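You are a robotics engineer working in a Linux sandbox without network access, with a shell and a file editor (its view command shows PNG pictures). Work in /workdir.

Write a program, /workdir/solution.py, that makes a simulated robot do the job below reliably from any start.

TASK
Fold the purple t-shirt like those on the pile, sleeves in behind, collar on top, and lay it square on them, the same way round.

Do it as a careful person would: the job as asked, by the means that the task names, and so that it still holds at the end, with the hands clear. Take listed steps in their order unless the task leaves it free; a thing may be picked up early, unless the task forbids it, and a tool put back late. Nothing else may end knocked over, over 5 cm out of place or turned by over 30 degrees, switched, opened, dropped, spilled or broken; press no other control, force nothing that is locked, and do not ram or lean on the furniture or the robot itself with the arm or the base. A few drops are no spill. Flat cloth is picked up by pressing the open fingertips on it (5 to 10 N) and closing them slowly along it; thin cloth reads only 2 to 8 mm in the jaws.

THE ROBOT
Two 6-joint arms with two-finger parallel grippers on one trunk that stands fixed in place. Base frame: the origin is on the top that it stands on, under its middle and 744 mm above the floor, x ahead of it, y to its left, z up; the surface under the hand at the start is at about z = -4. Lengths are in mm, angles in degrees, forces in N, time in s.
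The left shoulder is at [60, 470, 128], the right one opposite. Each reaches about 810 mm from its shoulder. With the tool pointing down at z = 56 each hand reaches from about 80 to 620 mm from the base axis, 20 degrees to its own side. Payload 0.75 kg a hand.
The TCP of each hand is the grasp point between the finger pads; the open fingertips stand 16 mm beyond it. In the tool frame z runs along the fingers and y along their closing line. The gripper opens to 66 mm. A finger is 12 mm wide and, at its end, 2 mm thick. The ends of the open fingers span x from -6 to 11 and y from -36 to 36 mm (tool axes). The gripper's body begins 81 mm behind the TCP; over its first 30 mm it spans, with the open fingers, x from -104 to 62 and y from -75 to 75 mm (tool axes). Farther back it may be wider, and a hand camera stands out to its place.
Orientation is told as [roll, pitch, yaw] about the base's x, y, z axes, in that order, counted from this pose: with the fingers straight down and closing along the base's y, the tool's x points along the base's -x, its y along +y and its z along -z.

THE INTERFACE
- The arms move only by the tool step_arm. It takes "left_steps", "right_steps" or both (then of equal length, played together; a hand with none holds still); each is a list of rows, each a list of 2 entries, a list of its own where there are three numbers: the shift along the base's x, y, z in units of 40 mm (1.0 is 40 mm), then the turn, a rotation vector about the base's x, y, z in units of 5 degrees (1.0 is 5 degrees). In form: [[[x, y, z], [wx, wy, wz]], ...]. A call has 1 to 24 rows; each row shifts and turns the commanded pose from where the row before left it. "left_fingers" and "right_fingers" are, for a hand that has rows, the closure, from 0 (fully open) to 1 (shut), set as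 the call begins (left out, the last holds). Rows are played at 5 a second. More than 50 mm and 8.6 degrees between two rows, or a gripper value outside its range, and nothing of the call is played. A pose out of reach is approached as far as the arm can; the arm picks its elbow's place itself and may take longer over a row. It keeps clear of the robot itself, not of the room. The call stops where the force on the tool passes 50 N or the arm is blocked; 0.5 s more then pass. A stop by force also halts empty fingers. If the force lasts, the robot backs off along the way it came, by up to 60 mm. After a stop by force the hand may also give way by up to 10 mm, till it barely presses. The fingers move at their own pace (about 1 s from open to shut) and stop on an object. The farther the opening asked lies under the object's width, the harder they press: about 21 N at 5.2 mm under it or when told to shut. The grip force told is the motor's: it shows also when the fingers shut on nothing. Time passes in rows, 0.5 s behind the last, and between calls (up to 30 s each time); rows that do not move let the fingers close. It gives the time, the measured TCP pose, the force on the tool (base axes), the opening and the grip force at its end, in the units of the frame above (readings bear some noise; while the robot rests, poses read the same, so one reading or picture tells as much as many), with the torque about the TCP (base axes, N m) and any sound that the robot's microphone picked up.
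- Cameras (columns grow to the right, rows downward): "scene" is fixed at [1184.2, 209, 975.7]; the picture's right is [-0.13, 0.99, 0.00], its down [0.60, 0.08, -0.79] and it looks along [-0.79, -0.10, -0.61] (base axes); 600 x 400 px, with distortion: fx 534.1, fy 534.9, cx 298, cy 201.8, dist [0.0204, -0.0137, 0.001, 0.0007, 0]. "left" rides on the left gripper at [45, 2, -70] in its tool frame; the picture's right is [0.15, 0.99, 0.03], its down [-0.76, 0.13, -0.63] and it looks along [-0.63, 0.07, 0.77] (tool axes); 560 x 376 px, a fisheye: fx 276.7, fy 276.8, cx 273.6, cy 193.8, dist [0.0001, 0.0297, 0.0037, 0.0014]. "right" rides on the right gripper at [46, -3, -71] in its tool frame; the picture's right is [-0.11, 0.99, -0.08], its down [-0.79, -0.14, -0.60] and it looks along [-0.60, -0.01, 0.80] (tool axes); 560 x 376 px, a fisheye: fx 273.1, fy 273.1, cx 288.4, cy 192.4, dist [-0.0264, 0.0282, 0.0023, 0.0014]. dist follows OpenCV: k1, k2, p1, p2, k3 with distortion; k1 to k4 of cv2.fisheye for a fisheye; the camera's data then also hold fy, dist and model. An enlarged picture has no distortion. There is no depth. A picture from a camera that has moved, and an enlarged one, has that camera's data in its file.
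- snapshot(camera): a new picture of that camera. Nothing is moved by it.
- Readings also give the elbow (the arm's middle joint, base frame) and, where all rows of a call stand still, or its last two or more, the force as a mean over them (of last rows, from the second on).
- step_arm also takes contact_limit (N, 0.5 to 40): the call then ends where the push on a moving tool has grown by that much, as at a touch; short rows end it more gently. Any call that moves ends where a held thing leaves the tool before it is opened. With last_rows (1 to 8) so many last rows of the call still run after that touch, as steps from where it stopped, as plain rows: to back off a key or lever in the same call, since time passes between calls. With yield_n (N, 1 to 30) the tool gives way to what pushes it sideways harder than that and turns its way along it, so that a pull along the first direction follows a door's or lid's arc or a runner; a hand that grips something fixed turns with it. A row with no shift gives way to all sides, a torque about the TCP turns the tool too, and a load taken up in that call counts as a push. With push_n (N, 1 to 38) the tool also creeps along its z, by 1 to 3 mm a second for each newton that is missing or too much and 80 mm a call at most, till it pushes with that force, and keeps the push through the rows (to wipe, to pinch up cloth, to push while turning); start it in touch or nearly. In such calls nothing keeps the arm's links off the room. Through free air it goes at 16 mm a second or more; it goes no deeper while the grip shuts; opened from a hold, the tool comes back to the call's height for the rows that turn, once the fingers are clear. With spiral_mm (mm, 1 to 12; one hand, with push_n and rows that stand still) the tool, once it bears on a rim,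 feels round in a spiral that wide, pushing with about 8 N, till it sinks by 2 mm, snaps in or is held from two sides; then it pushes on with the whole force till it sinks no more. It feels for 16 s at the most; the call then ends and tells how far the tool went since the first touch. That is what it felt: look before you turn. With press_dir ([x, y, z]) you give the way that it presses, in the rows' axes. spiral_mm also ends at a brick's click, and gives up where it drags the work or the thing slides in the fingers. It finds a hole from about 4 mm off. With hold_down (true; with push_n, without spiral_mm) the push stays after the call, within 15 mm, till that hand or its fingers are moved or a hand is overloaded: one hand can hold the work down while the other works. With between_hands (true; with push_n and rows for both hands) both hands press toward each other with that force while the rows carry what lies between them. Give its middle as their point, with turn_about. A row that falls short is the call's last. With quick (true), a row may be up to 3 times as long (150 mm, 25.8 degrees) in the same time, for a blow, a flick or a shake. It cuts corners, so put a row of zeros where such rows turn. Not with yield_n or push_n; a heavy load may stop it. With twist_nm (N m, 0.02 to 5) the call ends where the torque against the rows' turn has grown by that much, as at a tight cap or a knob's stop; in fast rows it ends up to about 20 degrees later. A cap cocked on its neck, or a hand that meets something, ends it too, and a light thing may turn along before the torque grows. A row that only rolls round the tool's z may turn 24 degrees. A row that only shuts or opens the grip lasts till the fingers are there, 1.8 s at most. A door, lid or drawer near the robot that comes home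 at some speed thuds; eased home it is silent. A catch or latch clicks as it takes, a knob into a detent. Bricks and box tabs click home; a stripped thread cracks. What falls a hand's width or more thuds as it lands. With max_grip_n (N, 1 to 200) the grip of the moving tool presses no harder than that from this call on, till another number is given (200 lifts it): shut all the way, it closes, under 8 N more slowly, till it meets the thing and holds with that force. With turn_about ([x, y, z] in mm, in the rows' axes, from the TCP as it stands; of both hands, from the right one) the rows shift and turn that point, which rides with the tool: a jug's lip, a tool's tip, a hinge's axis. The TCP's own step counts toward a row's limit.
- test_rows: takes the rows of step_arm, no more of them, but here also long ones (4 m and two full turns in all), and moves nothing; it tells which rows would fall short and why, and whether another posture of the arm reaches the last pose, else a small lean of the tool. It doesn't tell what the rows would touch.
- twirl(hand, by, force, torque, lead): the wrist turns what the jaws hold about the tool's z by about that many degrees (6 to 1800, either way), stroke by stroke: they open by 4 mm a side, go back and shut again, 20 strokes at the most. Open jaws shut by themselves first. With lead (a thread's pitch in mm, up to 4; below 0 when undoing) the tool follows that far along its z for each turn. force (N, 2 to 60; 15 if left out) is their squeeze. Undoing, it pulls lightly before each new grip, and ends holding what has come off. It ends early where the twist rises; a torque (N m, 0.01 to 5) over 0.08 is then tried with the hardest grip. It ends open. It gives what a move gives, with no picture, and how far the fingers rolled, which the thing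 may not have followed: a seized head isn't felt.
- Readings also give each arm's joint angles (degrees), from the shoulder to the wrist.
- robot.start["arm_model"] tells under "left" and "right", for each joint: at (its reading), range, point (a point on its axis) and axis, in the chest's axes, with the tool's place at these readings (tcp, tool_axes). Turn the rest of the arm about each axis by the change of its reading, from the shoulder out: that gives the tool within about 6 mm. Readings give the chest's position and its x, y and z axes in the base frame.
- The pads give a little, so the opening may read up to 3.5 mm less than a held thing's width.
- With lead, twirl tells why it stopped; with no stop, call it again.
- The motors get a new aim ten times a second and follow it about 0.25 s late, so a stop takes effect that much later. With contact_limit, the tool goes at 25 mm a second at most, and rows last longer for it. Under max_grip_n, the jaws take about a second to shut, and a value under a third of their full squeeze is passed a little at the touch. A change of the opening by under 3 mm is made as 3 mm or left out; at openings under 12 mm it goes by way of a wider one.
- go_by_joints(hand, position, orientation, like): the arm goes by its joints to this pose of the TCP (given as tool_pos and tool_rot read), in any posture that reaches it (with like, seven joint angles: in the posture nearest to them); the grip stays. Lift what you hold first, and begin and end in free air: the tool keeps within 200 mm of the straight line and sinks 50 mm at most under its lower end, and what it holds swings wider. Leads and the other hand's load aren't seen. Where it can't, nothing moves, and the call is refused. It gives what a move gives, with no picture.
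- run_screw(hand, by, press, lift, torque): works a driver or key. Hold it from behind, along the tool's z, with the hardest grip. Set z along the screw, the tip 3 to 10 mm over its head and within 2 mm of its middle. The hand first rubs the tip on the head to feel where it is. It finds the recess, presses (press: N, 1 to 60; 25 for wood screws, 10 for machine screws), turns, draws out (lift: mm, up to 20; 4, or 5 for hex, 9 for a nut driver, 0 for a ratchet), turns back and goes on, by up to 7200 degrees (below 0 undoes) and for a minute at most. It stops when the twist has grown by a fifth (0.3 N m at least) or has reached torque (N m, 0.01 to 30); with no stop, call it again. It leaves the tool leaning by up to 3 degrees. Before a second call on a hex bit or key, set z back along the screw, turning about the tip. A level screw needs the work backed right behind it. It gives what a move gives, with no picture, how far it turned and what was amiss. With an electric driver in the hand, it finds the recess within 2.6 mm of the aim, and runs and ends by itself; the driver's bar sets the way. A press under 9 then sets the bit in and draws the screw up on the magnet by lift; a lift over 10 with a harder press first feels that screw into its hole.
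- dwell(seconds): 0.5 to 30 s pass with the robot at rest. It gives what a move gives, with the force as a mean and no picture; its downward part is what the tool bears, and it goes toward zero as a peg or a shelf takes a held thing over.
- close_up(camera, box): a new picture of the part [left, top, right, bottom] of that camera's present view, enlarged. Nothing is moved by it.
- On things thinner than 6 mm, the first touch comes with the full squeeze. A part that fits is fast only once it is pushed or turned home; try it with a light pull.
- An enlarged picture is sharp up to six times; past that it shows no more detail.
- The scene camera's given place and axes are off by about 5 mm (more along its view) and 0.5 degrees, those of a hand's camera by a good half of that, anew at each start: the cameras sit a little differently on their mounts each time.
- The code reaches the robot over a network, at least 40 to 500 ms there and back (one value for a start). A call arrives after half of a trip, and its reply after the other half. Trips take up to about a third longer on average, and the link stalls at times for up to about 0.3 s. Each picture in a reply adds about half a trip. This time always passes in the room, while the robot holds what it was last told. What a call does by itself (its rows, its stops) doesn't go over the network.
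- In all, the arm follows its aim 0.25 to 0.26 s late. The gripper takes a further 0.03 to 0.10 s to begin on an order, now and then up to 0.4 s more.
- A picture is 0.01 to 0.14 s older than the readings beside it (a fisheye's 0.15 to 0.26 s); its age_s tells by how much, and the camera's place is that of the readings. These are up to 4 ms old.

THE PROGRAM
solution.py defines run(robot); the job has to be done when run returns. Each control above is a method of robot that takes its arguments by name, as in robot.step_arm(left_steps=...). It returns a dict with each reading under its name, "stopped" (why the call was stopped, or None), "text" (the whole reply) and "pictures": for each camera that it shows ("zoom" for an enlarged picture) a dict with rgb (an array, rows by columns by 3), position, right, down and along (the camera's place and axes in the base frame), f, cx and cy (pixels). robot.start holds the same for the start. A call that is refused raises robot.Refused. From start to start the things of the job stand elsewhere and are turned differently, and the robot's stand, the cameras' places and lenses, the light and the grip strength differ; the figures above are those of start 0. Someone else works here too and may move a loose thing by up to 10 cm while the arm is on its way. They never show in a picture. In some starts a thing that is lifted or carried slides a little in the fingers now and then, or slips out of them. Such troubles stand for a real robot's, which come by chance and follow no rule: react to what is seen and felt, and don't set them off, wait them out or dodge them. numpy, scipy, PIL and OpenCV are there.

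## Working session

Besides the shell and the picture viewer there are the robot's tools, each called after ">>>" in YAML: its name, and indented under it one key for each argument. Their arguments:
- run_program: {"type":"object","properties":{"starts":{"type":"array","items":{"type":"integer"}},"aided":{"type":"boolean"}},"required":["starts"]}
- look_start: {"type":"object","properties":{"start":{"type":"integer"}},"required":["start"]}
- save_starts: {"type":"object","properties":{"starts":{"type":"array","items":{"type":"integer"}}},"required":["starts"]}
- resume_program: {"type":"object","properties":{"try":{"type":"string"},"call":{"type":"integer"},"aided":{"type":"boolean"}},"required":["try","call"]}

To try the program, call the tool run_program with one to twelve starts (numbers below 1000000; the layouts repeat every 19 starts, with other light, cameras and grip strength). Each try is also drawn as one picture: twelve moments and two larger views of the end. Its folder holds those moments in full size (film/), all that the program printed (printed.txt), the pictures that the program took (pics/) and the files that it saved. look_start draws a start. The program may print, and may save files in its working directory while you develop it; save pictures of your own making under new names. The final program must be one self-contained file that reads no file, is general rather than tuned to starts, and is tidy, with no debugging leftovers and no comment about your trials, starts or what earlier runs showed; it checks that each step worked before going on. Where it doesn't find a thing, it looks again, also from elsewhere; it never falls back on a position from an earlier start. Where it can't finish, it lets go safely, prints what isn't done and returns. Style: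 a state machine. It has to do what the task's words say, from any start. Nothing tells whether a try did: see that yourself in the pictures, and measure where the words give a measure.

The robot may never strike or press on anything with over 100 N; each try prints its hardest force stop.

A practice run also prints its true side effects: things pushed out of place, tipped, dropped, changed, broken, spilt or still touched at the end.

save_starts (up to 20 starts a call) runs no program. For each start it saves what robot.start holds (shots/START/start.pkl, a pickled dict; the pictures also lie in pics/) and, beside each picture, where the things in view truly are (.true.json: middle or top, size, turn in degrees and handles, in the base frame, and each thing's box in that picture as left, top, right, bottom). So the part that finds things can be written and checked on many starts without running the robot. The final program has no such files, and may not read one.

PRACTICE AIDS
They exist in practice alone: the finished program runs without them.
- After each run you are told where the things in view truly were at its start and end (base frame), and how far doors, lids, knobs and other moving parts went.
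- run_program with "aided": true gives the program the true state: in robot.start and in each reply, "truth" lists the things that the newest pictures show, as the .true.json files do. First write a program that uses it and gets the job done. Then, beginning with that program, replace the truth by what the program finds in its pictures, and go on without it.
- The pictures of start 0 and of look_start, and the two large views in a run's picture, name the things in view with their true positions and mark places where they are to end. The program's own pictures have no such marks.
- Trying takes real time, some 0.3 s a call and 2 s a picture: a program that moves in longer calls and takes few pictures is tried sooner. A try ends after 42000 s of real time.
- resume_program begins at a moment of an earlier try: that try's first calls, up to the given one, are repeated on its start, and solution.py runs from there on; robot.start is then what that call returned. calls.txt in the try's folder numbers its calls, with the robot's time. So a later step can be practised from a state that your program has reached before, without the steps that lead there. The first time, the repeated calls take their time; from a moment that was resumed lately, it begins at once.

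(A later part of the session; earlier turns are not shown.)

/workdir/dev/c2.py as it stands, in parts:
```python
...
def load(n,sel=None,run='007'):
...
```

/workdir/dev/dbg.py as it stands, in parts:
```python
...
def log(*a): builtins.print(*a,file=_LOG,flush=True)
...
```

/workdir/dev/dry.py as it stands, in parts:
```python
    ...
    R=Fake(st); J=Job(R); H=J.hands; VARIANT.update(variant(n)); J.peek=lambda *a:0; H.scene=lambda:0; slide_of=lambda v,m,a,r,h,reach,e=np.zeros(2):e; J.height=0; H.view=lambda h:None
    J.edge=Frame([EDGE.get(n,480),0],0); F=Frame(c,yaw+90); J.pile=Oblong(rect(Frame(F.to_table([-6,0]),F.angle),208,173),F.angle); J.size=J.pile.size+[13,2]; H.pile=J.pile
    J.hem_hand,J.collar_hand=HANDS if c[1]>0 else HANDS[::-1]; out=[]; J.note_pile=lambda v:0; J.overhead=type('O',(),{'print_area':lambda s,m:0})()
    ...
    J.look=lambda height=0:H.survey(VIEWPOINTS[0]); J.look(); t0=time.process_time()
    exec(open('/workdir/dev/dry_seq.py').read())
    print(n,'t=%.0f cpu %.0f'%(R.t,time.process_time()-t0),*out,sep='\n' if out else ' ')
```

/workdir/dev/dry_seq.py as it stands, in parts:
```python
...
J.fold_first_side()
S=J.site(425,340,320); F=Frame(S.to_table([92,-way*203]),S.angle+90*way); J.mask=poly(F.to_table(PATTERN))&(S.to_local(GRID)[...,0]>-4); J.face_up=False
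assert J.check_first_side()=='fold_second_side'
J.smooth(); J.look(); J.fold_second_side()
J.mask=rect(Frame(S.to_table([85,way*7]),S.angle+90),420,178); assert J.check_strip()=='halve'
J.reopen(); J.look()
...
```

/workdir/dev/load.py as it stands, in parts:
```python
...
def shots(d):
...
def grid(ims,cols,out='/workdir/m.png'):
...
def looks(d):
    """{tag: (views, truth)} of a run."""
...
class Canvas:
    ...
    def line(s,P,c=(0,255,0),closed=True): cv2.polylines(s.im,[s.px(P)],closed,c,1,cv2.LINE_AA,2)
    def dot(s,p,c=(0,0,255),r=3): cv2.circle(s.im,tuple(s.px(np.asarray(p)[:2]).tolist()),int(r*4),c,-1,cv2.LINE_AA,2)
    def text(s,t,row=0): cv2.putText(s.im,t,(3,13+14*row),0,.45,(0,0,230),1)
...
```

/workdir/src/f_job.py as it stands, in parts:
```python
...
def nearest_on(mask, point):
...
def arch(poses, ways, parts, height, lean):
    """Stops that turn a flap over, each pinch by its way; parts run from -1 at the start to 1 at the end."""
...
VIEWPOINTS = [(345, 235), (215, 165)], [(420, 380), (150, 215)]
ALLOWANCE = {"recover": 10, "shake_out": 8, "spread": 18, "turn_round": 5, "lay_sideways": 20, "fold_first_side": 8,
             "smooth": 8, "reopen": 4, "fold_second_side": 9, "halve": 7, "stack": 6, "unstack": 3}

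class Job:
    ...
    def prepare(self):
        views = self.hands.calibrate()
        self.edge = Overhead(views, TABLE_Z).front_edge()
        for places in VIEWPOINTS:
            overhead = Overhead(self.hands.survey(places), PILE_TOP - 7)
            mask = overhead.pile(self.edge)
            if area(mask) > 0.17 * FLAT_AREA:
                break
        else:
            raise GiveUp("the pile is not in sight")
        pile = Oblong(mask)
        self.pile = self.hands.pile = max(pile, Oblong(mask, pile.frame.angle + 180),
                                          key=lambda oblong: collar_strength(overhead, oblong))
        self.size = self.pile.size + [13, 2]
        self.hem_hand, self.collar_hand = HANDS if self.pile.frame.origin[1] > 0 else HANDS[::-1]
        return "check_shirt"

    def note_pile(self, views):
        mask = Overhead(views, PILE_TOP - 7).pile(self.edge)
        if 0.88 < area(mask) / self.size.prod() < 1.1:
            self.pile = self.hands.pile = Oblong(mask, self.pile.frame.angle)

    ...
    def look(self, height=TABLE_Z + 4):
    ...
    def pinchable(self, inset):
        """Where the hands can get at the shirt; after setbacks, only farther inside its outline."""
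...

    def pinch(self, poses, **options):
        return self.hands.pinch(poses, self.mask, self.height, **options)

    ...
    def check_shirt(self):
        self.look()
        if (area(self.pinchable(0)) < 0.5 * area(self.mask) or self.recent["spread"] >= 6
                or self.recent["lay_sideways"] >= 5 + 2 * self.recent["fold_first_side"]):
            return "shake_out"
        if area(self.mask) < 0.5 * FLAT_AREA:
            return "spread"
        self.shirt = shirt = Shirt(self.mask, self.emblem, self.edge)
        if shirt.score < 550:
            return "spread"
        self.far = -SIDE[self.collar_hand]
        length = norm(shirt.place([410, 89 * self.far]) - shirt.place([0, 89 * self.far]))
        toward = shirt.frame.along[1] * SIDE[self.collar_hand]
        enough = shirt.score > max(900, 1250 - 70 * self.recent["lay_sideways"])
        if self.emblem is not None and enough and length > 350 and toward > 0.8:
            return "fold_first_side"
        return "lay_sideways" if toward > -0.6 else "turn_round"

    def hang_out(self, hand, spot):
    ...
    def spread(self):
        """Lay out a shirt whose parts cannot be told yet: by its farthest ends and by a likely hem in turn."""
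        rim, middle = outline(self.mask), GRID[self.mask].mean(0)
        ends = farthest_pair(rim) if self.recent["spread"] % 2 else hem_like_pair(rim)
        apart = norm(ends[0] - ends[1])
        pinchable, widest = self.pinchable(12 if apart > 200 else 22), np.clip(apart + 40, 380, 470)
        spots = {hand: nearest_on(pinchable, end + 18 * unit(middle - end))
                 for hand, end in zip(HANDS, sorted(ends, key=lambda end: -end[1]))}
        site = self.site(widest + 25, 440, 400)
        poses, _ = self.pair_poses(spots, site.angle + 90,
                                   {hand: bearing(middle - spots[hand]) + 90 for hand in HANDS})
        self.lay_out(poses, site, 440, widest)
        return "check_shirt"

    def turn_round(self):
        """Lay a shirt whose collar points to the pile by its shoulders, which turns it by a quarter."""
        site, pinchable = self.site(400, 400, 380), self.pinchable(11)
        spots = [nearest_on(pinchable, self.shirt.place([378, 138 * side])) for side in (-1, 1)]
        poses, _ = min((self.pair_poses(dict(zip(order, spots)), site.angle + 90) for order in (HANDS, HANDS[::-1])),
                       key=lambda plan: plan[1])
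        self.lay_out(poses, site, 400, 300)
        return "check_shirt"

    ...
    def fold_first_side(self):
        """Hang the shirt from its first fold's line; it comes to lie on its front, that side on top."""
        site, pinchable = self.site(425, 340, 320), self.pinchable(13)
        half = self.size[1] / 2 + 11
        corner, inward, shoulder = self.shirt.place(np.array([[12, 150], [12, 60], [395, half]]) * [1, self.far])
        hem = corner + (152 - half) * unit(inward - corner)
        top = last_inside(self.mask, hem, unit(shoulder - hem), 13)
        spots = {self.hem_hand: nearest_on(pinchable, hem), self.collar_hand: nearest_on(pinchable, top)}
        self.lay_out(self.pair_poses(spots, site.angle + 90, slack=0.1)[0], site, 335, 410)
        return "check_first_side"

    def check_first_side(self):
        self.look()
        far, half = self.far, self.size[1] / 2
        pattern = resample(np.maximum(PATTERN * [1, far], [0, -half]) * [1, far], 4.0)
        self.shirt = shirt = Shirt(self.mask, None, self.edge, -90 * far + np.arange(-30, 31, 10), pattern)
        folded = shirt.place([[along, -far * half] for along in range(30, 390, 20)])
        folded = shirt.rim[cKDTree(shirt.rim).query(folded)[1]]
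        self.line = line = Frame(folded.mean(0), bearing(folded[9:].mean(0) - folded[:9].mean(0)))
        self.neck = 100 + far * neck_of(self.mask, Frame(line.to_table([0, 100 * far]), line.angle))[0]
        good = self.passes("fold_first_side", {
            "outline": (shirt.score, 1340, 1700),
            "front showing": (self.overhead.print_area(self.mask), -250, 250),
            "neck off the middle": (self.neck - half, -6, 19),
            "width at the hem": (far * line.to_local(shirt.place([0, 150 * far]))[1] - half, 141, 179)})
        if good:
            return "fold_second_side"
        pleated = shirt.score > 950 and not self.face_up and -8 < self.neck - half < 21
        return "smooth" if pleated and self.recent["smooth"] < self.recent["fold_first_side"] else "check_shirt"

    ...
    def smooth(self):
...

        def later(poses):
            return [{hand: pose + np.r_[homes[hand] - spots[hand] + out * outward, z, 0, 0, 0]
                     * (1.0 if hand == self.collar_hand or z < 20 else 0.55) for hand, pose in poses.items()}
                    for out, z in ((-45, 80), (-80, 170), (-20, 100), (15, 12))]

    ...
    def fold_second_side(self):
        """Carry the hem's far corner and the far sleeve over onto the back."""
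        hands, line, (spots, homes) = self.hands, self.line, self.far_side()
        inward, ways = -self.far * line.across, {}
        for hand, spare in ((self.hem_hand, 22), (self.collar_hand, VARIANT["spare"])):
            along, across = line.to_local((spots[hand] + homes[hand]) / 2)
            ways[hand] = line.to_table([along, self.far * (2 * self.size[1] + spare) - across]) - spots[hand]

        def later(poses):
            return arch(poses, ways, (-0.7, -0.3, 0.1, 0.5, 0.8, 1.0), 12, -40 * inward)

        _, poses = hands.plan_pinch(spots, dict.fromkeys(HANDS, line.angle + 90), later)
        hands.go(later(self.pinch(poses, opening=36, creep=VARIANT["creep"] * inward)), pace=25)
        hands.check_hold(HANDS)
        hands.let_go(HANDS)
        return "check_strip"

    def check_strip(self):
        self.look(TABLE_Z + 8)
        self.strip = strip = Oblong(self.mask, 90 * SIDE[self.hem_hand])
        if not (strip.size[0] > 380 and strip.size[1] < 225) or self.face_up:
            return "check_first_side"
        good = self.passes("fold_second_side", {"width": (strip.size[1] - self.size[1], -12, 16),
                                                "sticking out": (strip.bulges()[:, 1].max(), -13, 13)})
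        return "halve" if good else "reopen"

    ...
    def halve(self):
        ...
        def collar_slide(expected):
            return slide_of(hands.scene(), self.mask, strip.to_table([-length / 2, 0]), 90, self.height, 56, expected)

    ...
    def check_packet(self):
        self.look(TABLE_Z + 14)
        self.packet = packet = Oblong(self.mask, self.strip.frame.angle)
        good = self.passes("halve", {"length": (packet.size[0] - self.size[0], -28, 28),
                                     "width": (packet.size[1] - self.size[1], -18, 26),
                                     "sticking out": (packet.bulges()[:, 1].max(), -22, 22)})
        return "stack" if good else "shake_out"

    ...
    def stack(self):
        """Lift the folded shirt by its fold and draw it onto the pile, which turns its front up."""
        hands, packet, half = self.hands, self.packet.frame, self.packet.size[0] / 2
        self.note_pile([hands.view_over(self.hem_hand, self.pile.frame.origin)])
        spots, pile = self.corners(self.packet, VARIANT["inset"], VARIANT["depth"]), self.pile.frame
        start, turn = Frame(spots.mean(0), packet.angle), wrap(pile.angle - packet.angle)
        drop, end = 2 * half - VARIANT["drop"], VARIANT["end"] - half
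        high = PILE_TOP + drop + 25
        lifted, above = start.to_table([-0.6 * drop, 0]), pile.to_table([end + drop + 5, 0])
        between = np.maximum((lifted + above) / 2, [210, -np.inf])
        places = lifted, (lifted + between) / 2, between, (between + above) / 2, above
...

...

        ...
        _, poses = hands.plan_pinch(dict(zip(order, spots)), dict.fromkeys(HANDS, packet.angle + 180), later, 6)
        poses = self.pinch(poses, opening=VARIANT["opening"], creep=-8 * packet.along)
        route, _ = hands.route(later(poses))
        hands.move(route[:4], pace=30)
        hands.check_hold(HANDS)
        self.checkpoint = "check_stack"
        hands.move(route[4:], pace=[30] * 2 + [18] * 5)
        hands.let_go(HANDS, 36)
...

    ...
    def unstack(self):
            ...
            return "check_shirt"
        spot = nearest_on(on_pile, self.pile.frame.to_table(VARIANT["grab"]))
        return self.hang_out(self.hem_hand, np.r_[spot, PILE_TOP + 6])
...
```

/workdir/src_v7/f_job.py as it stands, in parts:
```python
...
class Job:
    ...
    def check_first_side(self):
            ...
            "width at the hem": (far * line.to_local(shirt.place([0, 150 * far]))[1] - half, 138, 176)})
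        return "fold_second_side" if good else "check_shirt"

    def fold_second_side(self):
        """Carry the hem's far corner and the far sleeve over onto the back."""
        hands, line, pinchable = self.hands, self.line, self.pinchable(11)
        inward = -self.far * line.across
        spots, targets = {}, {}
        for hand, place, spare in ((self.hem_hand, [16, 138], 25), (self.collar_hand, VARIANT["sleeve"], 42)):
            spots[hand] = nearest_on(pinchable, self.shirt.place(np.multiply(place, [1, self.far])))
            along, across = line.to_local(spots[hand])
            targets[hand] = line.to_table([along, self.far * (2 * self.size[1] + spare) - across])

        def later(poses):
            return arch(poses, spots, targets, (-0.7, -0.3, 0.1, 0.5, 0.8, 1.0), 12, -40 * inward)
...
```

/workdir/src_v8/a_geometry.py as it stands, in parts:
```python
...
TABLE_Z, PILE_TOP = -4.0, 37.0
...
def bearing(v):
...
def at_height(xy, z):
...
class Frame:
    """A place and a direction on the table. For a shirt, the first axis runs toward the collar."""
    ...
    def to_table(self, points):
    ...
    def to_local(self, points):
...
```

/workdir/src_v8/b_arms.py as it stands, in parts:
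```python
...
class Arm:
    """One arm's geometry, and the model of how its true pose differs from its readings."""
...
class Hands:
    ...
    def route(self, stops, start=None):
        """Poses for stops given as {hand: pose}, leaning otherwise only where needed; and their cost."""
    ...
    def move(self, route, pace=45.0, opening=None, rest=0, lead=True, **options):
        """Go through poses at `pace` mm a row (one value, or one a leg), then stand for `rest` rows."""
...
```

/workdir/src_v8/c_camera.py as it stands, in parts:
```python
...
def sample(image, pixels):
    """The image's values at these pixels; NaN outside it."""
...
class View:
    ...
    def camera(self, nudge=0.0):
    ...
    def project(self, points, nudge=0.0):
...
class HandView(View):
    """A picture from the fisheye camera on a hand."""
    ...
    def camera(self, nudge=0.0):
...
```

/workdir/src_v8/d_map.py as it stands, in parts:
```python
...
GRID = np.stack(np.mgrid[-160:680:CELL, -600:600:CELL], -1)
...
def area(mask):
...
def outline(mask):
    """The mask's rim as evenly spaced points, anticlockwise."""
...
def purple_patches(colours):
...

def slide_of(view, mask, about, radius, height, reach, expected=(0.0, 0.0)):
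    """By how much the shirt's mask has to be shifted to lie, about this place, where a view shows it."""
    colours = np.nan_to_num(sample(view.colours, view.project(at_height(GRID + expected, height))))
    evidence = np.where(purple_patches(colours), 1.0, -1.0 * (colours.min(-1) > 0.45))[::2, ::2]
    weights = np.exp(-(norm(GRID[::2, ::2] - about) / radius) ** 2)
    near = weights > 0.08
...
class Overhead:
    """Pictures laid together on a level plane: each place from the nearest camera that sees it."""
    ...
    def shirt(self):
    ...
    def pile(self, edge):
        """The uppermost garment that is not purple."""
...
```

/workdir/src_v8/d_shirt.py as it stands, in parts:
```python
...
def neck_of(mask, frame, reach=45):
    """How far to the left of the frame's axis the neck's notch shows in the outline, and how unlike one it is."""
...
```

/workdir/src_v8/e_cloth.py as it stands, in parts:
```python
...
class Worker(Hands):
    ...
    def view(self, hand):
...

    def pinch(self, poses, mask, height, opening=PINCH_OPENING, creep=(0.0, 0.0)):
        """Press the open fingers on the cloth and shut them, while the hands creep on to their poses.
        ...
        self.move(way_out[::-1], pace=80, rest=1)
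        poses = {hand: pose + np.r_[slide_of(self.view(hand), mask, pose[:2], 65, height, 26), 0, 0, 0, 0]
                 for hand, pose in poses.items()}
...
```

View /workdir/m.png

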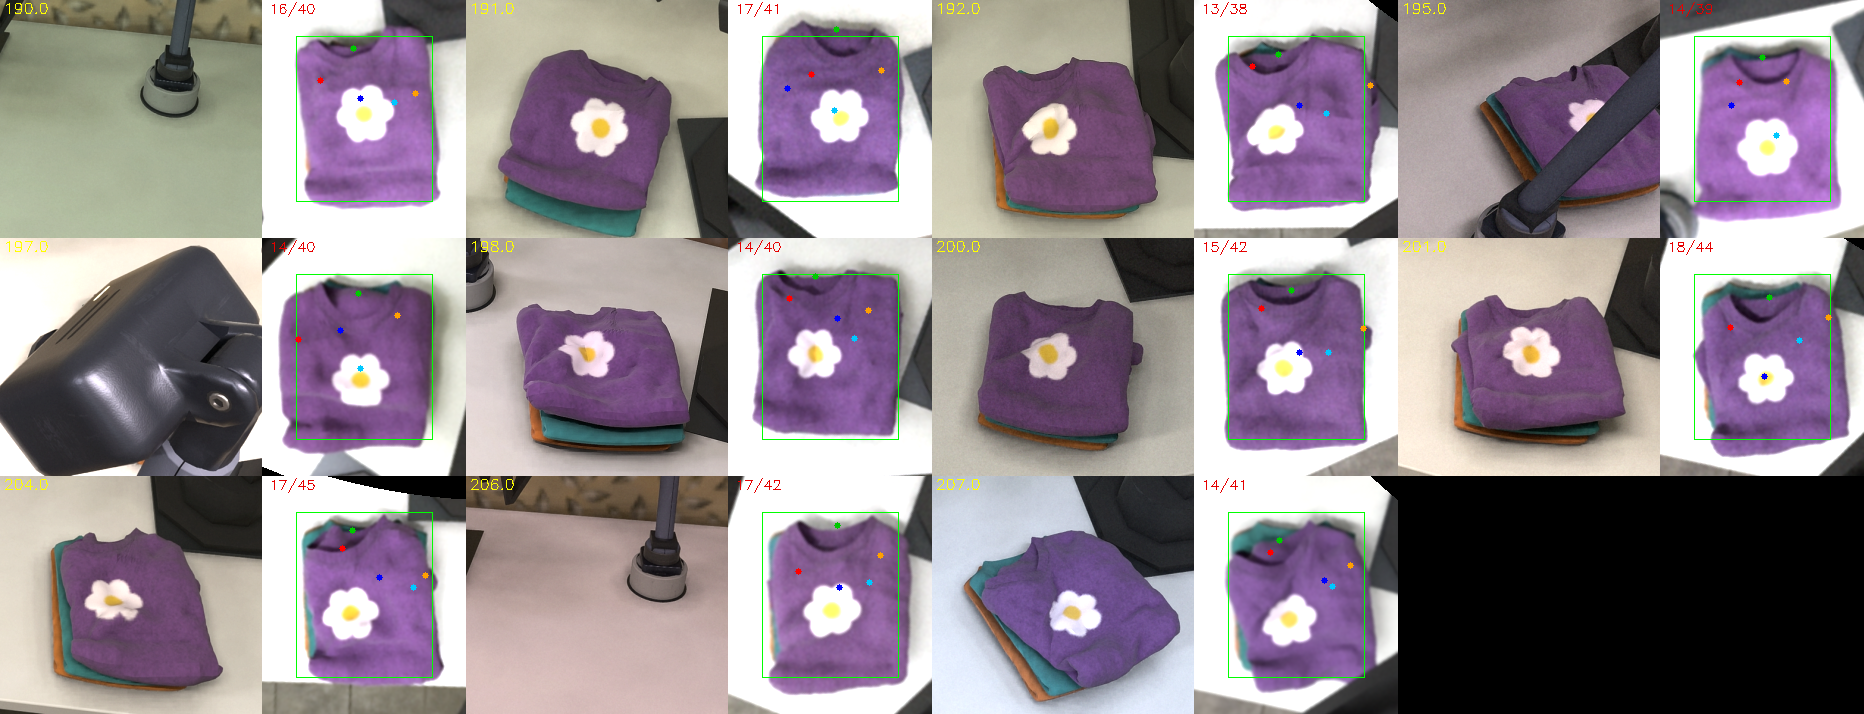

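```bash
cd /workdir/dev && for d in ../runs/026_start*; do echo ${d##*start} $(awk '/^STATE/{s=$2} s=="stack"' $d/log.txt | grep -E '^#[0-9]+ _m<(pinch<pinch<stack|stack<)|slide_of' | grep -v 'g4[01]\.' | sed -E 's/.*slide_of.*\(\) //; s/^#[0-9]+ _m<(.).*g([0-9.]+\/[0-9]+) R.*g([0-9.]+\/[0-9]+).*/\1:\2,\3/' ); done; python t26.py 026 | tail -20;  for d in ../runs/026_start*; do echo ${d##*start} $(grep -E 'CHECK (outline|width)|STATE smooth' $d/log.txt | sed 's/CHECK //; s/outline=/|/; s/front=0//; s/sticking/st/; s/width=/w/; s/neck=/n/; s/STATE//'); done
```

```text
209 [6. 0.] [0. 2.] s:5.9/19,5.6/16 s:5.6/17,5.3/16 s:5.6/17,5.3/16
210 p:39.3/0,39.9/0 [14. 0.] [2. 0.] p:39.3/0,39.9/0 p:39.1/0,39.7/0 s:6.5/16,5.9/17 s:6.3/16,5.5/17 s:6.1/20,5.5/17 [20. -2.] [2. 0.] s:4.8/14,5.7/17 s:4.6/13,5.5/17 s:4.6/13,5.5/17
211 p:39.4/0,39.7/0 [10. 2.] [-2. 2.] p:39.4/0,39.7/0 s:6.2/16,5.3/14 s:5.9/16,5.3/13 s:5.9/15,5.3/14
212 [ 6. -6.] [0. 0.] s:6.2/22,5.5/18 s:6.2/21,5.2/16 s:6.2/22,5.2/17 [12. -8.] [-4. -4.] s:6.5/12,3.1/14 s:6.5/12,3.1/14 s:6.0/16,2.9/14 s:6.0/16,2.9/13
213 [ 14. -10.] [-8. -2.] p:39.2/0,39.6/0 [ 10. -10.] [-6. -2.] p:39.2/0,39.6/0 s:3.3/20,5.5/19 s:3.0/19,5.2/18 s:2.6/19,5.2/18
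214 [ 6. -2.] [-2. 4.] s:6.2/16,7.0/16 s:6.2/16,6.7/15 s:6.2/15,6.7/16
215 p:39.1/0,39.2/0 [ 8. -2.] [ 6. -2.] p:39.1/0,39.2/0 p:39.2/0,39.0/0 s:2.5/21,6.6/17 s:2.2/21,6.2/16 s:2.2/21,6.4/16 [16. -6.] [ 2. -2.] s:4.9/20,4.4/18 s:4.1/17,4.2/18 s:4.0/17,4.2/17
216 [ 0. -8.] [2. 2.] s:6.0/13,6.0/14 s:5.7/12,6.0/13 s:5.7/12,6.0/13 p:39.0/0,39.0/0 [ 0. -8.] [4. 2.] p:39.0/0,39.0/0 p:39.0/0,38.7/0 s:2.7/13,6.3/27 s:2.4/12,6.3/14 s:2.4/12,6.3/14
217 p:39.2/0,38.8/0 [6. 0.] [-4. 6.] p:39.2/0,38.8/0 p:38.8/0,39.5/2 s:5.6/16,4.5/15 s:5.6/17,4.5/15 s:5.2/16,4.2/16 s:5.2/16,4.2/16
218 [ 2. -4.] [-8. 4.] p:39.9/0,39.7/0 s:4.4/14,6.5/19 s:4.2/14,6.3/18 s:4.2/13,6.3/18 [ 8. -6.] [-4. 6.] s:6.1/22,5.9/15 s:6.3/15,5.3/14 s:6.3/15,5.3/13
220 [6. 0.] [-4. 2.] s:6.0/18,4.1/17 s:6.0/18,3.9/16 s:6.0/18,3.7/17
221 p:38.9/0,39.4/0 [16. 2.] [0. 0.] p:38.9/0,39.4/0 p:38.9/0,38.7/0 s:4.4/15,5.7/15 s:4.2/16,5.5/14 s:4.2/15,5.7/14
209 | w179 n -5 h 25  -32 s -45   29 | w189 n -5 h 29  -34 s -52   29 | w193 n  6 h 42  -69 s -41   38 print  6 l210 at  19  -2 turn  5
210 | w181 n -8 h 40  -30 s -47   19 | w189 n-12 h 50  -28 s -50   19 | w204 n-16 h126  -26 s -25   23 print-14 l228 at  -5   3 turn -2
211 | w189 n  8 h 47  -33 s -44   24 | w190 n 11 h 45  -68 s -44   24 | w213 n 15 h 85  -62 s   5   -9 print  9 l210 at   3  -1 turn  1
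212 | w179 n -6 h 28  -36 s -51   31 | w182 n -3 h 16  -49 s -50   33 | w203 n -5 h 47 -105 s -22   10 print  5 l216 at   5  -9 turn  0
213 | w179 n -8 h 29  -21 s -52   36 | w180 n-10 h 32  -38 s -50   38 | w197 n  1 h 68  -69 s -27   28 print  7 l227 at -12   3 turn -7
214 | w185 n-14 h 44  -37 s -53   15 | w185 n-11 h 46  -49 s -50   22 | w197 n -0 h 65  -38 s -33   23 print  4 l224 at -11  -7 turn -5
215 | w181 n -4 h 35  -37 s -53    4 | w189 n -6 h 42  -48 s -55    5 | w223 n 28 h 84  -90 s -21  -77 print 28 l217 at  -2 -13 turn  1
216 | w182 n -8 h 40  -30 s -53   25 | w185 n -6 h 45  -38 s -51   27 | w198 n  9 h 76 -112 s -32   10 print 11 l220 at  -3   0 turn  0
217 | w190 n-14 h 45  -44 s -42   19 | w194 n-12 h 36  -56 s -43   23 | w211 n -6 h 40 -103 s -38   -4 print 16 l216 at  12  -5 turn  1
218 | w185 n -2 h 19  -44 s -53   24 | w185 n -1 h 33  -51 s -53   24 | w206 n  9 h 52  -65 s -25  -12 print 12 l221 at  -8   4 turn -3
220 | w174 n -6 h 42  -26 s -55   23 | w184 n-10 h 46  -35 s -57   29 | w191 n -8 h 80  -56 s -29   29 print 12 l219 at   1  -2 turn  4
221 | w185 n -4 h 42  -58 s -51   16 | w195 n  4 h 51  -65 s -48   24 | w201 n 16 h 89 -117 s -39    0 print 15 l213 at   8  -3 turn  1
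209 |1434 n-9 w157 BAD |1471 n3 w160 ok w10 st=4 ok |1419 n3 w160 ok
210 |1357 n7 w169 ok w7 st=4 ok |1444 n1 w167 ok w13 st=4 ok
211 |1302 n-8 w160 BAD |1427 n-8 w167 ok w15 st=3 ok |1376 n-11 w166 BAD |1417 n16 w167 ok
212 |1467 n5 w155 ok w8 st=4 ok |1427 n2 w162 ok w3 st=5 ok
213 |1469 n4 w166 ok w5 st=3 ok |1257 n10 w168 BAD smooth |1337 n13 w130 BAD |1201 n-5 w146 BAD smooth |1303 n1 w141 ok w-27 st=23 BAD
214 |1448 n7 w168 ok w11 st=7 ok
215 |1430 n-9 w159 BAD |1436 n6 w165 ok w6 st=5 ok |1346 n3 w164 ok w1 st=8 ok
216 |1408 n9 w162 ok w11 st=3 ok |1357 n12 w168 ok w12 st=4 ok
217 |1420 n15 w161 ok w15 st=4 ok |1256 n3 w171 BAD smooth |1310 n6 w150 BAD |1219 n9 w154 BAD smooth |1312 n9 w145 ok w4 st=4 ok
218 |1381 n-8 w157 BAD |1407 n-2 w163 ok w11 st=3 ok |1398 n-2 w173 ok w-5 st=6 ok
220 |1443 n-1 w163 ok w1 st=3 ok
221 |1456 n5 w156 ok w12 st=5 ok
```

```bash
cd /workdir/dev && cat > v10.py <<'E'
"""v10.py RUN state: hover views, rectified, with the overhead's outline (green), the aim (red) and the corrected aim (yellow)"""
from load import *
import re
run,state=sys.argv[1:3]; ims=[]; z=TABLE_Z+{'stack':14,'halve':8}.get(state,4)
for s in sys.argv[3:]:
    d=f'/workdir/runs/{run}_start{s}'; st=pickle.load(open(d+'/start.pkl','rb')); E=pickle.load(open(d+'/errors.pkl','rb')); L=looks(d)
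    SL=[np.array(re.findall(r'-?\d+\.\d*',l),float) for l in open(d+'/log.txt') if 'slide_of' in l and '()' in l]; i=-1
    for x in shots(d):
        if x['tag']: tag=x['tag']
        if 'pinch' in x['who'] and x['cam']!='scene':
            i+=1
            if state not in x['who'] and not (state=='stack' and tag[2:]=='halve'): continue
            A=Arm(x['cam'],st); A.errors=E[x['cam']]; V=HandView(x,A,x['read']); m=SL[i][:2].round()
            class O: colours=np.nan_to_num(sample(V.colours,V.project(at_height(GRID,z))))
            C=Canvas(O,1,(m[0]-100,m[0]+100),(m[1]-100,m[1]+100),300); C.line(outline(Overhead(L[tag][0],z).shirt())); C.dot(m); C.dot(m+SL[i][2:],(0,255,255)); C.dot(V.camera()[0],(255,0,0)); C.text(s+x['cam'][0]); ims.append(C.im)
grid(ims,10)
E
python v10.py 026 stack 209 210 211 212 213 215 216 217 221
```

```text
(no output)
```

View /workdir/m.png

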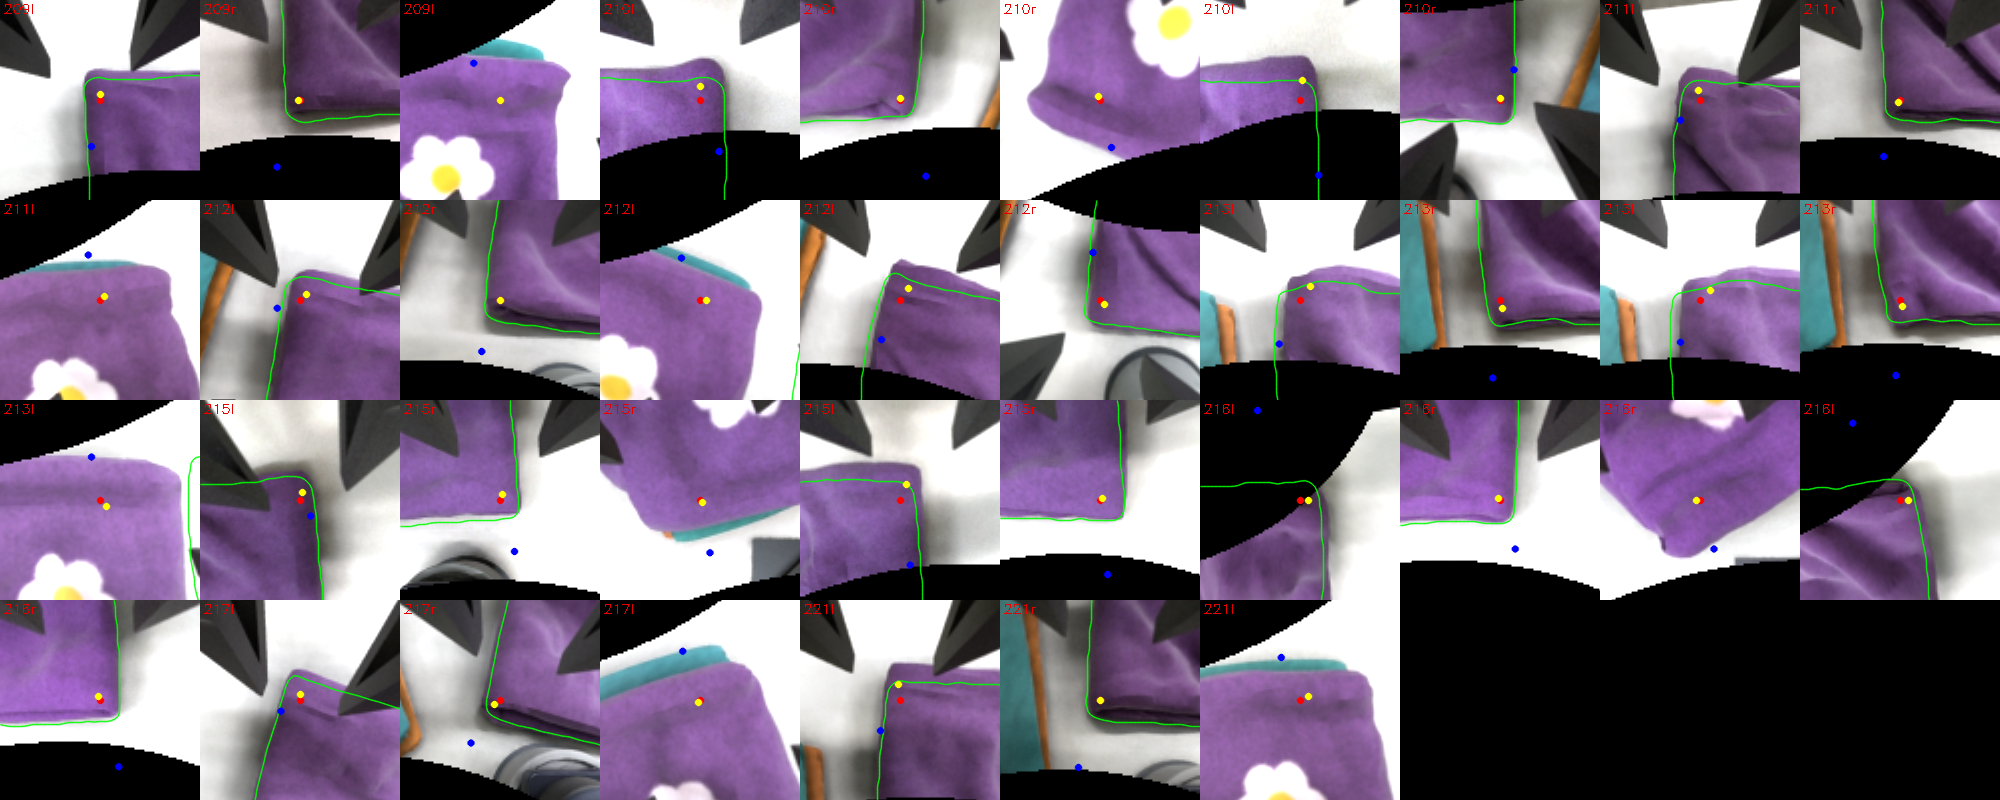

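```bash
cd /workdir/dev && python v7.py 026 0.55 213:17:23 217:14:20 221:9:15
```

```text
(no output)
```

View /workdir/m.png

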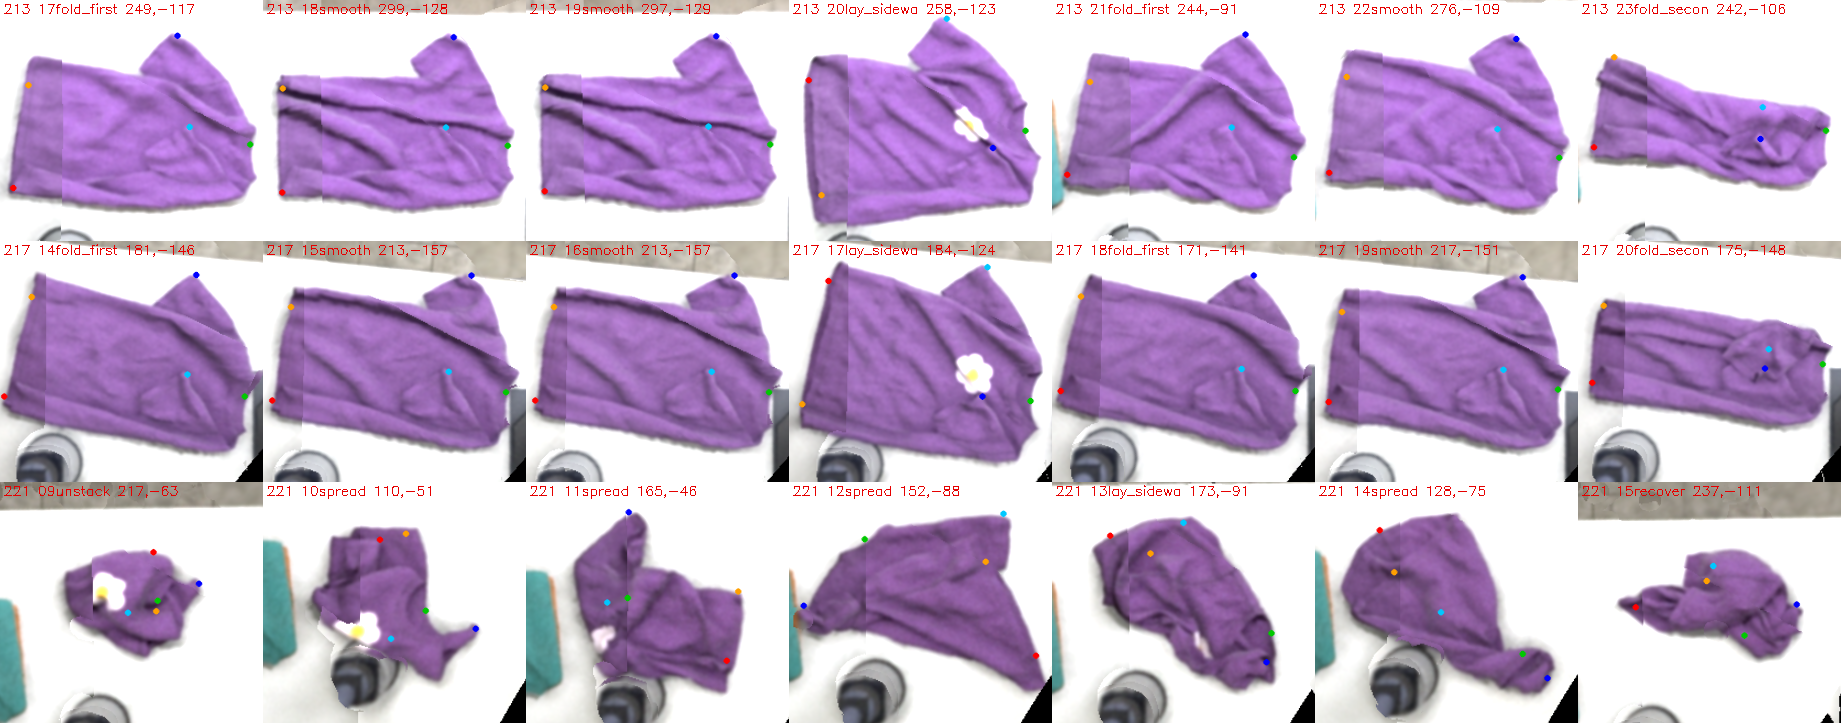

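```bash
cd /workdir/runs/026_start221 && grep -n -B9 -A3 SETBACK log.txt | cut -c1-420 | tail -24
```

```text
413-#349 _m<lift_pair<lay_out w5454 t508.8 L [366, 118, 499] F[4.6, -4.7, 7.5] g2.4/16 R [260, -235, 500] F[-0.2, -1.1, -4.9] g5.5/15 
414-#350 _m<stretch<g w5463 t509.6 L [370, 129, 494] F[6.1, -5.4, 9.0] g2.4/16 R [259, -244, 497] F[2.5, 3.9, 6.7] g5.5/15 
415-#351 _m<stretch<g w5473 t510.4 L [372, 140, 495] F[6.1, -4.6, 9.3] g2.4/16 R [255, -256, 497] F[1.6, 2.8, 6.0] g5.5/16 
416-#352 _m<stretch<g w5483 t511.3 L [375, 152, 495] F[5.8, -5.1, 9.0] g2.4/17 R [252, -267, 497] F[1.7, 4.5, 6.8] g5.5/16 
417-#353 _m<stretch<g w5493 t512.2 L [377, 163, 495] F[1.5, -2.7, -0.6] g2.4/16 R [249, -278, 497] F[2.9, 3.8, 5.5] g5.5/16 
418-#354 _m<stretch<g w5501 t513.2 L [378, 164, 495] F[0.0, -2.6, 1.3] g2.4/17 R [249, -278, 497] F[1.3, 4.4, 3.9] g5.5/16 
419-   stretch 456
420-   TROUBLE [0, 0, 0, 12, 15] {'left': array([ 134. ,   90.8,    7. , -100.2,    0. ,    0. ]), 'right': array([  16. , -349.5,    7. ,   73.2,    5.6,  -31.5])}
421-#355 _m<lay_out<spread w5560 t518.5 L [187, 87, 87] F[0.6, -3.7, 1.4] g2.4/16 R [69, -352, 104] F[0.9, 1.4, 2.9] g5.5/16 EXTRA ["right hand out of reach, approached as far as the arm can: row 23 (row 23: the arm would meet the robot's body; short by 27.0 mm and 6.0 degrees)"]
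422:SETBACK Setback in spread: a pose was out of reach
423-STATE recover
424-#356 _m<let_go<recover w5574 t519.8 R [68, -354, 104] F[-0.4, 4.8, 0.0] g29.7/0 
425-#357 _m<let_go<recover w5587 t521.5 R [63, -357, 232] F[-0.6, 1.2, -2.4] g29.7/0 
426-#358 _m<recover<step w5608 t523.9 R [302, -390, 309] F[-4.4, -0.8, -3.5] g29.7/0 
427-#359 _m<trail_out<recover w5623 t525.7 L [204, 84, 245] F[-1.1, 1.7, -3.4] g2.4/17 
428-#360 _m<trail_out<recover w5643 t528.1 L [259, 88, 478] F[-0.3, 1.0, -0.6] g2.4/16 EXTRA ['left hand out of reach, approached as far as the arm can: row 7 (row 7: the arm is stretched; short by 7.0 mm and 1.0 degrees)']
429:SETBACK Setback in recover: a pose was out of reach
430-STATE recover
431-#361 _m<let_go<recover w5647 t528.9 R [303, -391, 309] F[-3.5, -0.7, -4.2] g29.7/0 
432-#362 _m<let_go<recover w5654 t530.4 R [302, -416, 363] F[2.8, 0.3, 1.9] g29.7/0 
```

```bash
cd /workdir && python - <<'E'
def rep(a,b):
    global s
    assert s.count(a)>=1,a
    s=s.replace(a,b)
p='src/d_map.py'; s=open(p).read()
rep('''def slide_of(view, mask, about, radius, height, reach, expected=(0.0, 0.0)):
    """By how much the shirt's mask has to be shifted to lie, about this place, where a view shows it."""
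    colours = np.nan_to_num(sample(view.colours, view.project(at_height(GRID + expected, height))))
    evidence = np.where(purple_patches(colours), 1.0, -1.0 * (colours.min(-1) > 0.45))[::2, ::2]
''','''def slide_of(view, mask, about, radius, heights, reach, expected=(0.0, 0.0)):
    """By how much the shirt's mask has to be shifted to lie, about this place, where a view shows it.

    The heights are those of the cloth's underside and top.
    """
    levels = [np.nan_to_num(sample(view.colours, view.project(at_height(GRID + expected, z)))) for z in heights]
    evidence = np.min([np.where(purple_patches(colours), 1.0, -1.0 * (colours.min(-1) > 0.45))
                       for colours in levels], 0)[::2, ::2]
''')
open(p,'w').write(s)
p='src/e_cloth.py'; s=open(p).read()
rep("mask, height, opening","mask, heights, opening"); rep("65, height, 26","65, heights, 26")
open(p,'w').write(s)
p='src/f_job.py'; s=open(p).read()
rep('''    def pinch(self, poses, **options):
        return self.hands.pinch(poses, self.mask, self.height, **options)''','''    def pinch(self, poses, rise=(0,), **options):
        return self.hands.pinch(poses, self.mask, np.add(self.height, rise), **options)''')
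rep("90, self.height, 56","90, [self.height], 56")
rep('opening=VARIANT["opening"], creep=-8 * packet.along)','rise=(-6, 20), opening=VARIANT["opening"], creep=-8 * packet.along)')
rep('''        self.size = self.pile.size + [13, 2]
''','''        self.size = self.pile.size
        # The side folds give a little while the shirt hangs, so they are made narrower than the pile.
        self.width = self.size[1] - 5
''')
rep("0.88 < area(mask) / self.size.prod() < 1.1","0.94 < area(mask) / self.size.prod() < 1.15")
rep("half = self.size[1] / 2 + 11","half = self.width / 2 + 7")
rep("far, half = self.far, self.size[1] / 2","far, half = self.far, self.width / 2")
rep("self.neck = 100 + far * neck_of(self.mask, Frame(line.to_table([0, 100 * far]), line.angle))[0]","neck = far * neck_of(self.mask, Frame(line.to_table([0, half * far]), line.angle))[0]")
rep("(self.neck - half, -6, 19)","(neck, -11, 14)")
rep("141, 179","139, 177")
rep("(shirt.score, 1340, 1700)","(shirt.score, 1330, 1700)")
i,j=s.index('''        if good:
            return "fold_second_side"'''),s.index("        def later(poses):\n            return arch(")
s=s[:i]+'''        return "fold_second_side" if good else "check_shirt"

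    def fold_second_side(self):
        """Carry the hem's far corner and the far sleeve over onto the back."""
        hands, shirt, line, far = self.hands, self.shirt, self.line, self.far
        hem, chest = shirt.place([[0, 0], [380, 0]])
        smooth, inward, spots, ways = Frame(hem, bearing(chest - hem)), -far * line.across, {}, {}
        for hand, place, spare in ((self.hem_hand, [16, 138 * far], 0), (self.collar_hand, [323, 221 * far], 22)):
            spots[hand] = nearest_on(self.pinchable(11), shirt.place(place))
            along, across = line.to_local(spots[hand] + (smooth.to_table(place) - shirt.place(place)) / 2)
            ways[hand] = line.to_table([along, far * (2 * self.width + spare) - across]) - spots[hand]

'''+s[j:]
rep('creep=VARIANT["creep"] * inward','creep=3 * inward')
rep('VARIANT["grab"]','[-66, 48]')
rep('"smooth": 8, ','')
rep("(strip.size[1] - self.size[1], -12, 16)","(strip.size[1] - self.width, -14, 12)")
rep("(packet.size[0] - self.size[0], -28, 28)","(packet.size[0] - self.size[0], -22, 28)")
rep("(packet.size[1] - self.size[1], -18, 26)","(packet.size[1] - self.width, -15, 27)")
rep("np.clip(apart + 40, 380, 470)","np.clip(apart + 40, 380, 420)")
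rep('''        return "lay_sideways" if toward > -0.6 else "turn_round"
''','''        askew = self.recent["lay_sideways"] >= 3 * (1 + self.recent["lay_by_shoulders"]) + self.recent["fold_first_side"] % 2
        return "lay_by_shoulders" if askew or toward < -0.6 else "lay_sideways"
''')
rep('''self.recent["lay_sideways"] >= 5 + 2 * self.recent["fold_first_side"]''','''self.recent["lay_sideways"] >= 7 + 2 * self.recent["fold_first_side"]''')
rep('''    def turn_round(self):
        """Lay a shirt whose collar points to the pile by its shoulders, which turns it by a quarter."""''','''    def lay_by_shoulders(self):
        """This turns the shirt by a quarter, and lets its front and back fall into line."""''')
rep('"turn_round": 5','"lay_by_shoulders": 8')
rep("hands.move(route[:4], pace=30)",'hands.move(route[:4], pace=[30] + [VARIANT["pace"]] * 3)')
rep("pace=[30] * 2 + [18] * 5",'pace=[VARIANT["pace"]] * 2 + [VARIANT["lay"]] * 5')
open(p,'w').write(s)
p='dev/dry.py'; s=open(p).read()
rep("J.size=J.pile.size+[13,2]","J.size=J.pile.size; J.width=J.size[1]-5")
open(p,'w').write(s)
p='dev/r1.py'; s=open(p).read()
rep("J.size=J.pile.size+[13,2]","J.size=J.pile.size; J.width=J.size[1]-5")
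open(p,'w').write(s)
p='dev/dry_seq.py'; s=open(p).read()
rep("J.smooth(); J.look(); ",""); rep("[92,-way","[85,-way"); rep("420,178","420,167"); rep("218,182","208,172"); rep("[85,way*7]","[80,way*7]")
open(p,'w').write(s)
E
cat > dev/e18.py <<'E'
VARIANT={}
WALL=4500
STARTS=[222,224,225,226,227,229,233,234,235,236,240,244]
def variant(n):
    i=STARTS.index(n) if n in STARTS else n
    v=dict(most=1,inset=20,depth=17,drop=15,end=25,pull=2,opening=42,pace=30,lay=18)
    v.update([{},dict(depth=21,opening=48,drop=18,end=30),dict(pace=45,lay=28)][i%3]); return v
E
for d in runs/026_start*; do echo ${d##*start} $(grep -E '^STATE (lay_side|fold_first|spread)|__init__ \([0-9-]|CHECK outline' $d/log.txt | sed -E 's/.*__init__ \(([0-9-]+),.*/\1/; s/STATE lay.*/LS/; s/STATE fold.*/F1/; s/STATE spread/SP/; s/CHECK.* //'); done; sh dev/dry.sh e18
```

```text
209 SP 938 LS 1285 LS 1205 F1 1434 BAD 1202 LS 1240 F1 1471 ok SP SP 594 LS 1136 LS 1008 LS 1301 LS 1270 F1 1419 ok
210 SP 800 LS 1304 F1 1357 ok SP SP SP 898 LS 1248 F1 1444 ok
211 SP 681 LS 880 LS 1156 F1 1302 BAD 1093 LS 1187 F1 1427 ok SP SP SP 1210 LS 1086 LS 1286 F1 1376 BAD 1172 LS 1240 F1 1417 ok
212 SP 959 LS 1275 LS 1263 F1 1467 ok SP SP 1373 LS 1328 LS 1290 F1 1427 ok
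213 SP 995 LS 1183 LS 1288 F1 1469 ok SP SP SP 571 LS 744 LS 1064 LS 1043 F1 1257 BAD 1337 BAD 1130 LS 1037 F1 1201 BAD 1303 ok
214 SP 1066 LS 1363 LS 1405 LS 1280 F1 1448 ok
215 SP 1035 LS 1172 LS 990 LS 1183 F1 1430 BAD 1206 LS 1298 F1 1436 ok SP 704 LS 1195 LS 1233 F1 1346 ok
216 SP 1013 LS 1218 LS 1260 LS 1258 F1 1408 ok SP SP 834 LS 1187 F1 1357 ok
217 SP 706 LS 1122 LS 1212 F1 1420 ok SP SP 929 LS 1242 LS 1251 F1 1256 BAD 1310 BAD 1129 LS 1112 F1 1219 BAD 1312 ok
218 SP 1000 LS 1494 LS 1169 F1 1381 BAD 1171 LS 1227 F1 1407 ok SP 807 LS 1202 F1 1398 ok
220 SP 801 LS 1326 LS 1303 F1 1443 ok
221 SP 1032 LS 1257 LS 1290 F1 1456 ok SP SP SP 782 LS SP SP SP
[135. -80.] 0.0 [-79. -0.] 0 t=191 cpu 6
[135. 110.] 0.0 [-74. -0.] 1
t=190 cpu 7
 pinch<<lambda><pinch<stack [2, 8, 5, 1] {'left': ([283 -63 71 -0 12 6.]), 'right': ([150 -63 71 -0 28 6.])}
[ 85. -100.] 0.0 [-79. 0.] 2 t=190 cpu 7
[ 135. -130.] -5.0 [-79. 0.] 3
t=193 cpu 6
 pinch<<lambda><pinch<halve [5, 8, 6, 1] {'left': ([ 167 57 71 -185 0 0.]), 'right': ([296 45 71 -5 -12 1.])}
[ 135. -120.] 0.0 [-74. -0.] 4 t=190 cpu 6
[135. 120.] 0.0 [-79. -0.] 5
t=191 cpu 7
 pinch<<lambda><pinch<stack [0, 10, 8, 3] {'left': ([283 -31 71 10 -17 3.]), 'right': ([150 -31 71 -0 12 6.])}
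[135. 80.] 0.0 [-79. 0.] 6
t=192 cpu 6
 pinch<<lambda><pinch<halve [4, 8, 5, 0] {'left': ([ 150 -110 71 -180 8 -0.]), 'right': ([ 281 -110 71 -0 -4 0.])}
 pinch<<lambda><pinch<stack [0, 11, 9, 4] {'left': ([283 -75 71 -10 13 4.]), 'right': ([150 -75 71 -0 28 6.])}
[135. 80.] 0.0 [-74. -0.] 7
t=192 cpu 6
 pinch<<lambda><pinch<halve [4, 7, 5, 0] {'left': ([ 150 -110 71 -180 8 -0.]), 'right': ([ 281 -110 71 -0 -4 0.])}
 pinch<<lambda><pinch<stack [6, 13, 8, 3] {'left': ([283 -71 71 -0 16 6.]), 'right': ([150 -71 71 -0 32 6.])}
 stack [0, 0, 0, 0, 0, 0, 0, 0, 0, 0, 0, 0, 7, 14] {'left': ([ 204 -312 62 124 -0 -74.]), 'right': ([ 281 -426 62 124 25 21.])}
 let_go<<lambda><stack [10, 4] {'left': ([ 204 -312 72 124 -0 -74.]), 'right': ([ 281 -426 71 124 25 21.])}
[ 75. -120.] -5.0 [-79. 0.] 8 t=192 cpu 6
[ 145. -130.] 0.0 [-79. -0.] 9 t=193 cpu 6
[ 125. -130.] -5.0 [-74. 0.] 10 t=193 cpu 6
[135. -80.] 0.0 [-79. -0.] 11 t=191 cpu 6
[ 75. -110.] -5.0 [-79. 0.] 12 t=192 cpu 6
[ 135. -100.] 0.0 [-74. -0.] 13 t=191 cpu 6
[ 95. -80.] 0.0 [-79. -0.] 14
t=190 cpu 6
 pinch<<lambda><pinch<halve [2, 6, 4, 0] {'left': ([240 110 71 -0 -8 0.]), 'right': ([109 110 71 180 4 -0.])}
[135. -80.] 0.0 [-79. -0.] 15 t=190 cpu 6
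[135. -80.] 0.0 [-74. 0.] 16 t=191 cpu 6
[ 105. -100.] 0.0 [-79. -0.] 17 t=190 cpu 6
[ 145. -130.] -5.0 [-79. 0.] 18
t=193 cpu 6
 pinch<<lambda><pinch<halve [4, 8, 5, 1] {'left': ([ 177 57 71 -185 4 -0.]), 'right': ([306 45 71 -5 -8 1.])}
```

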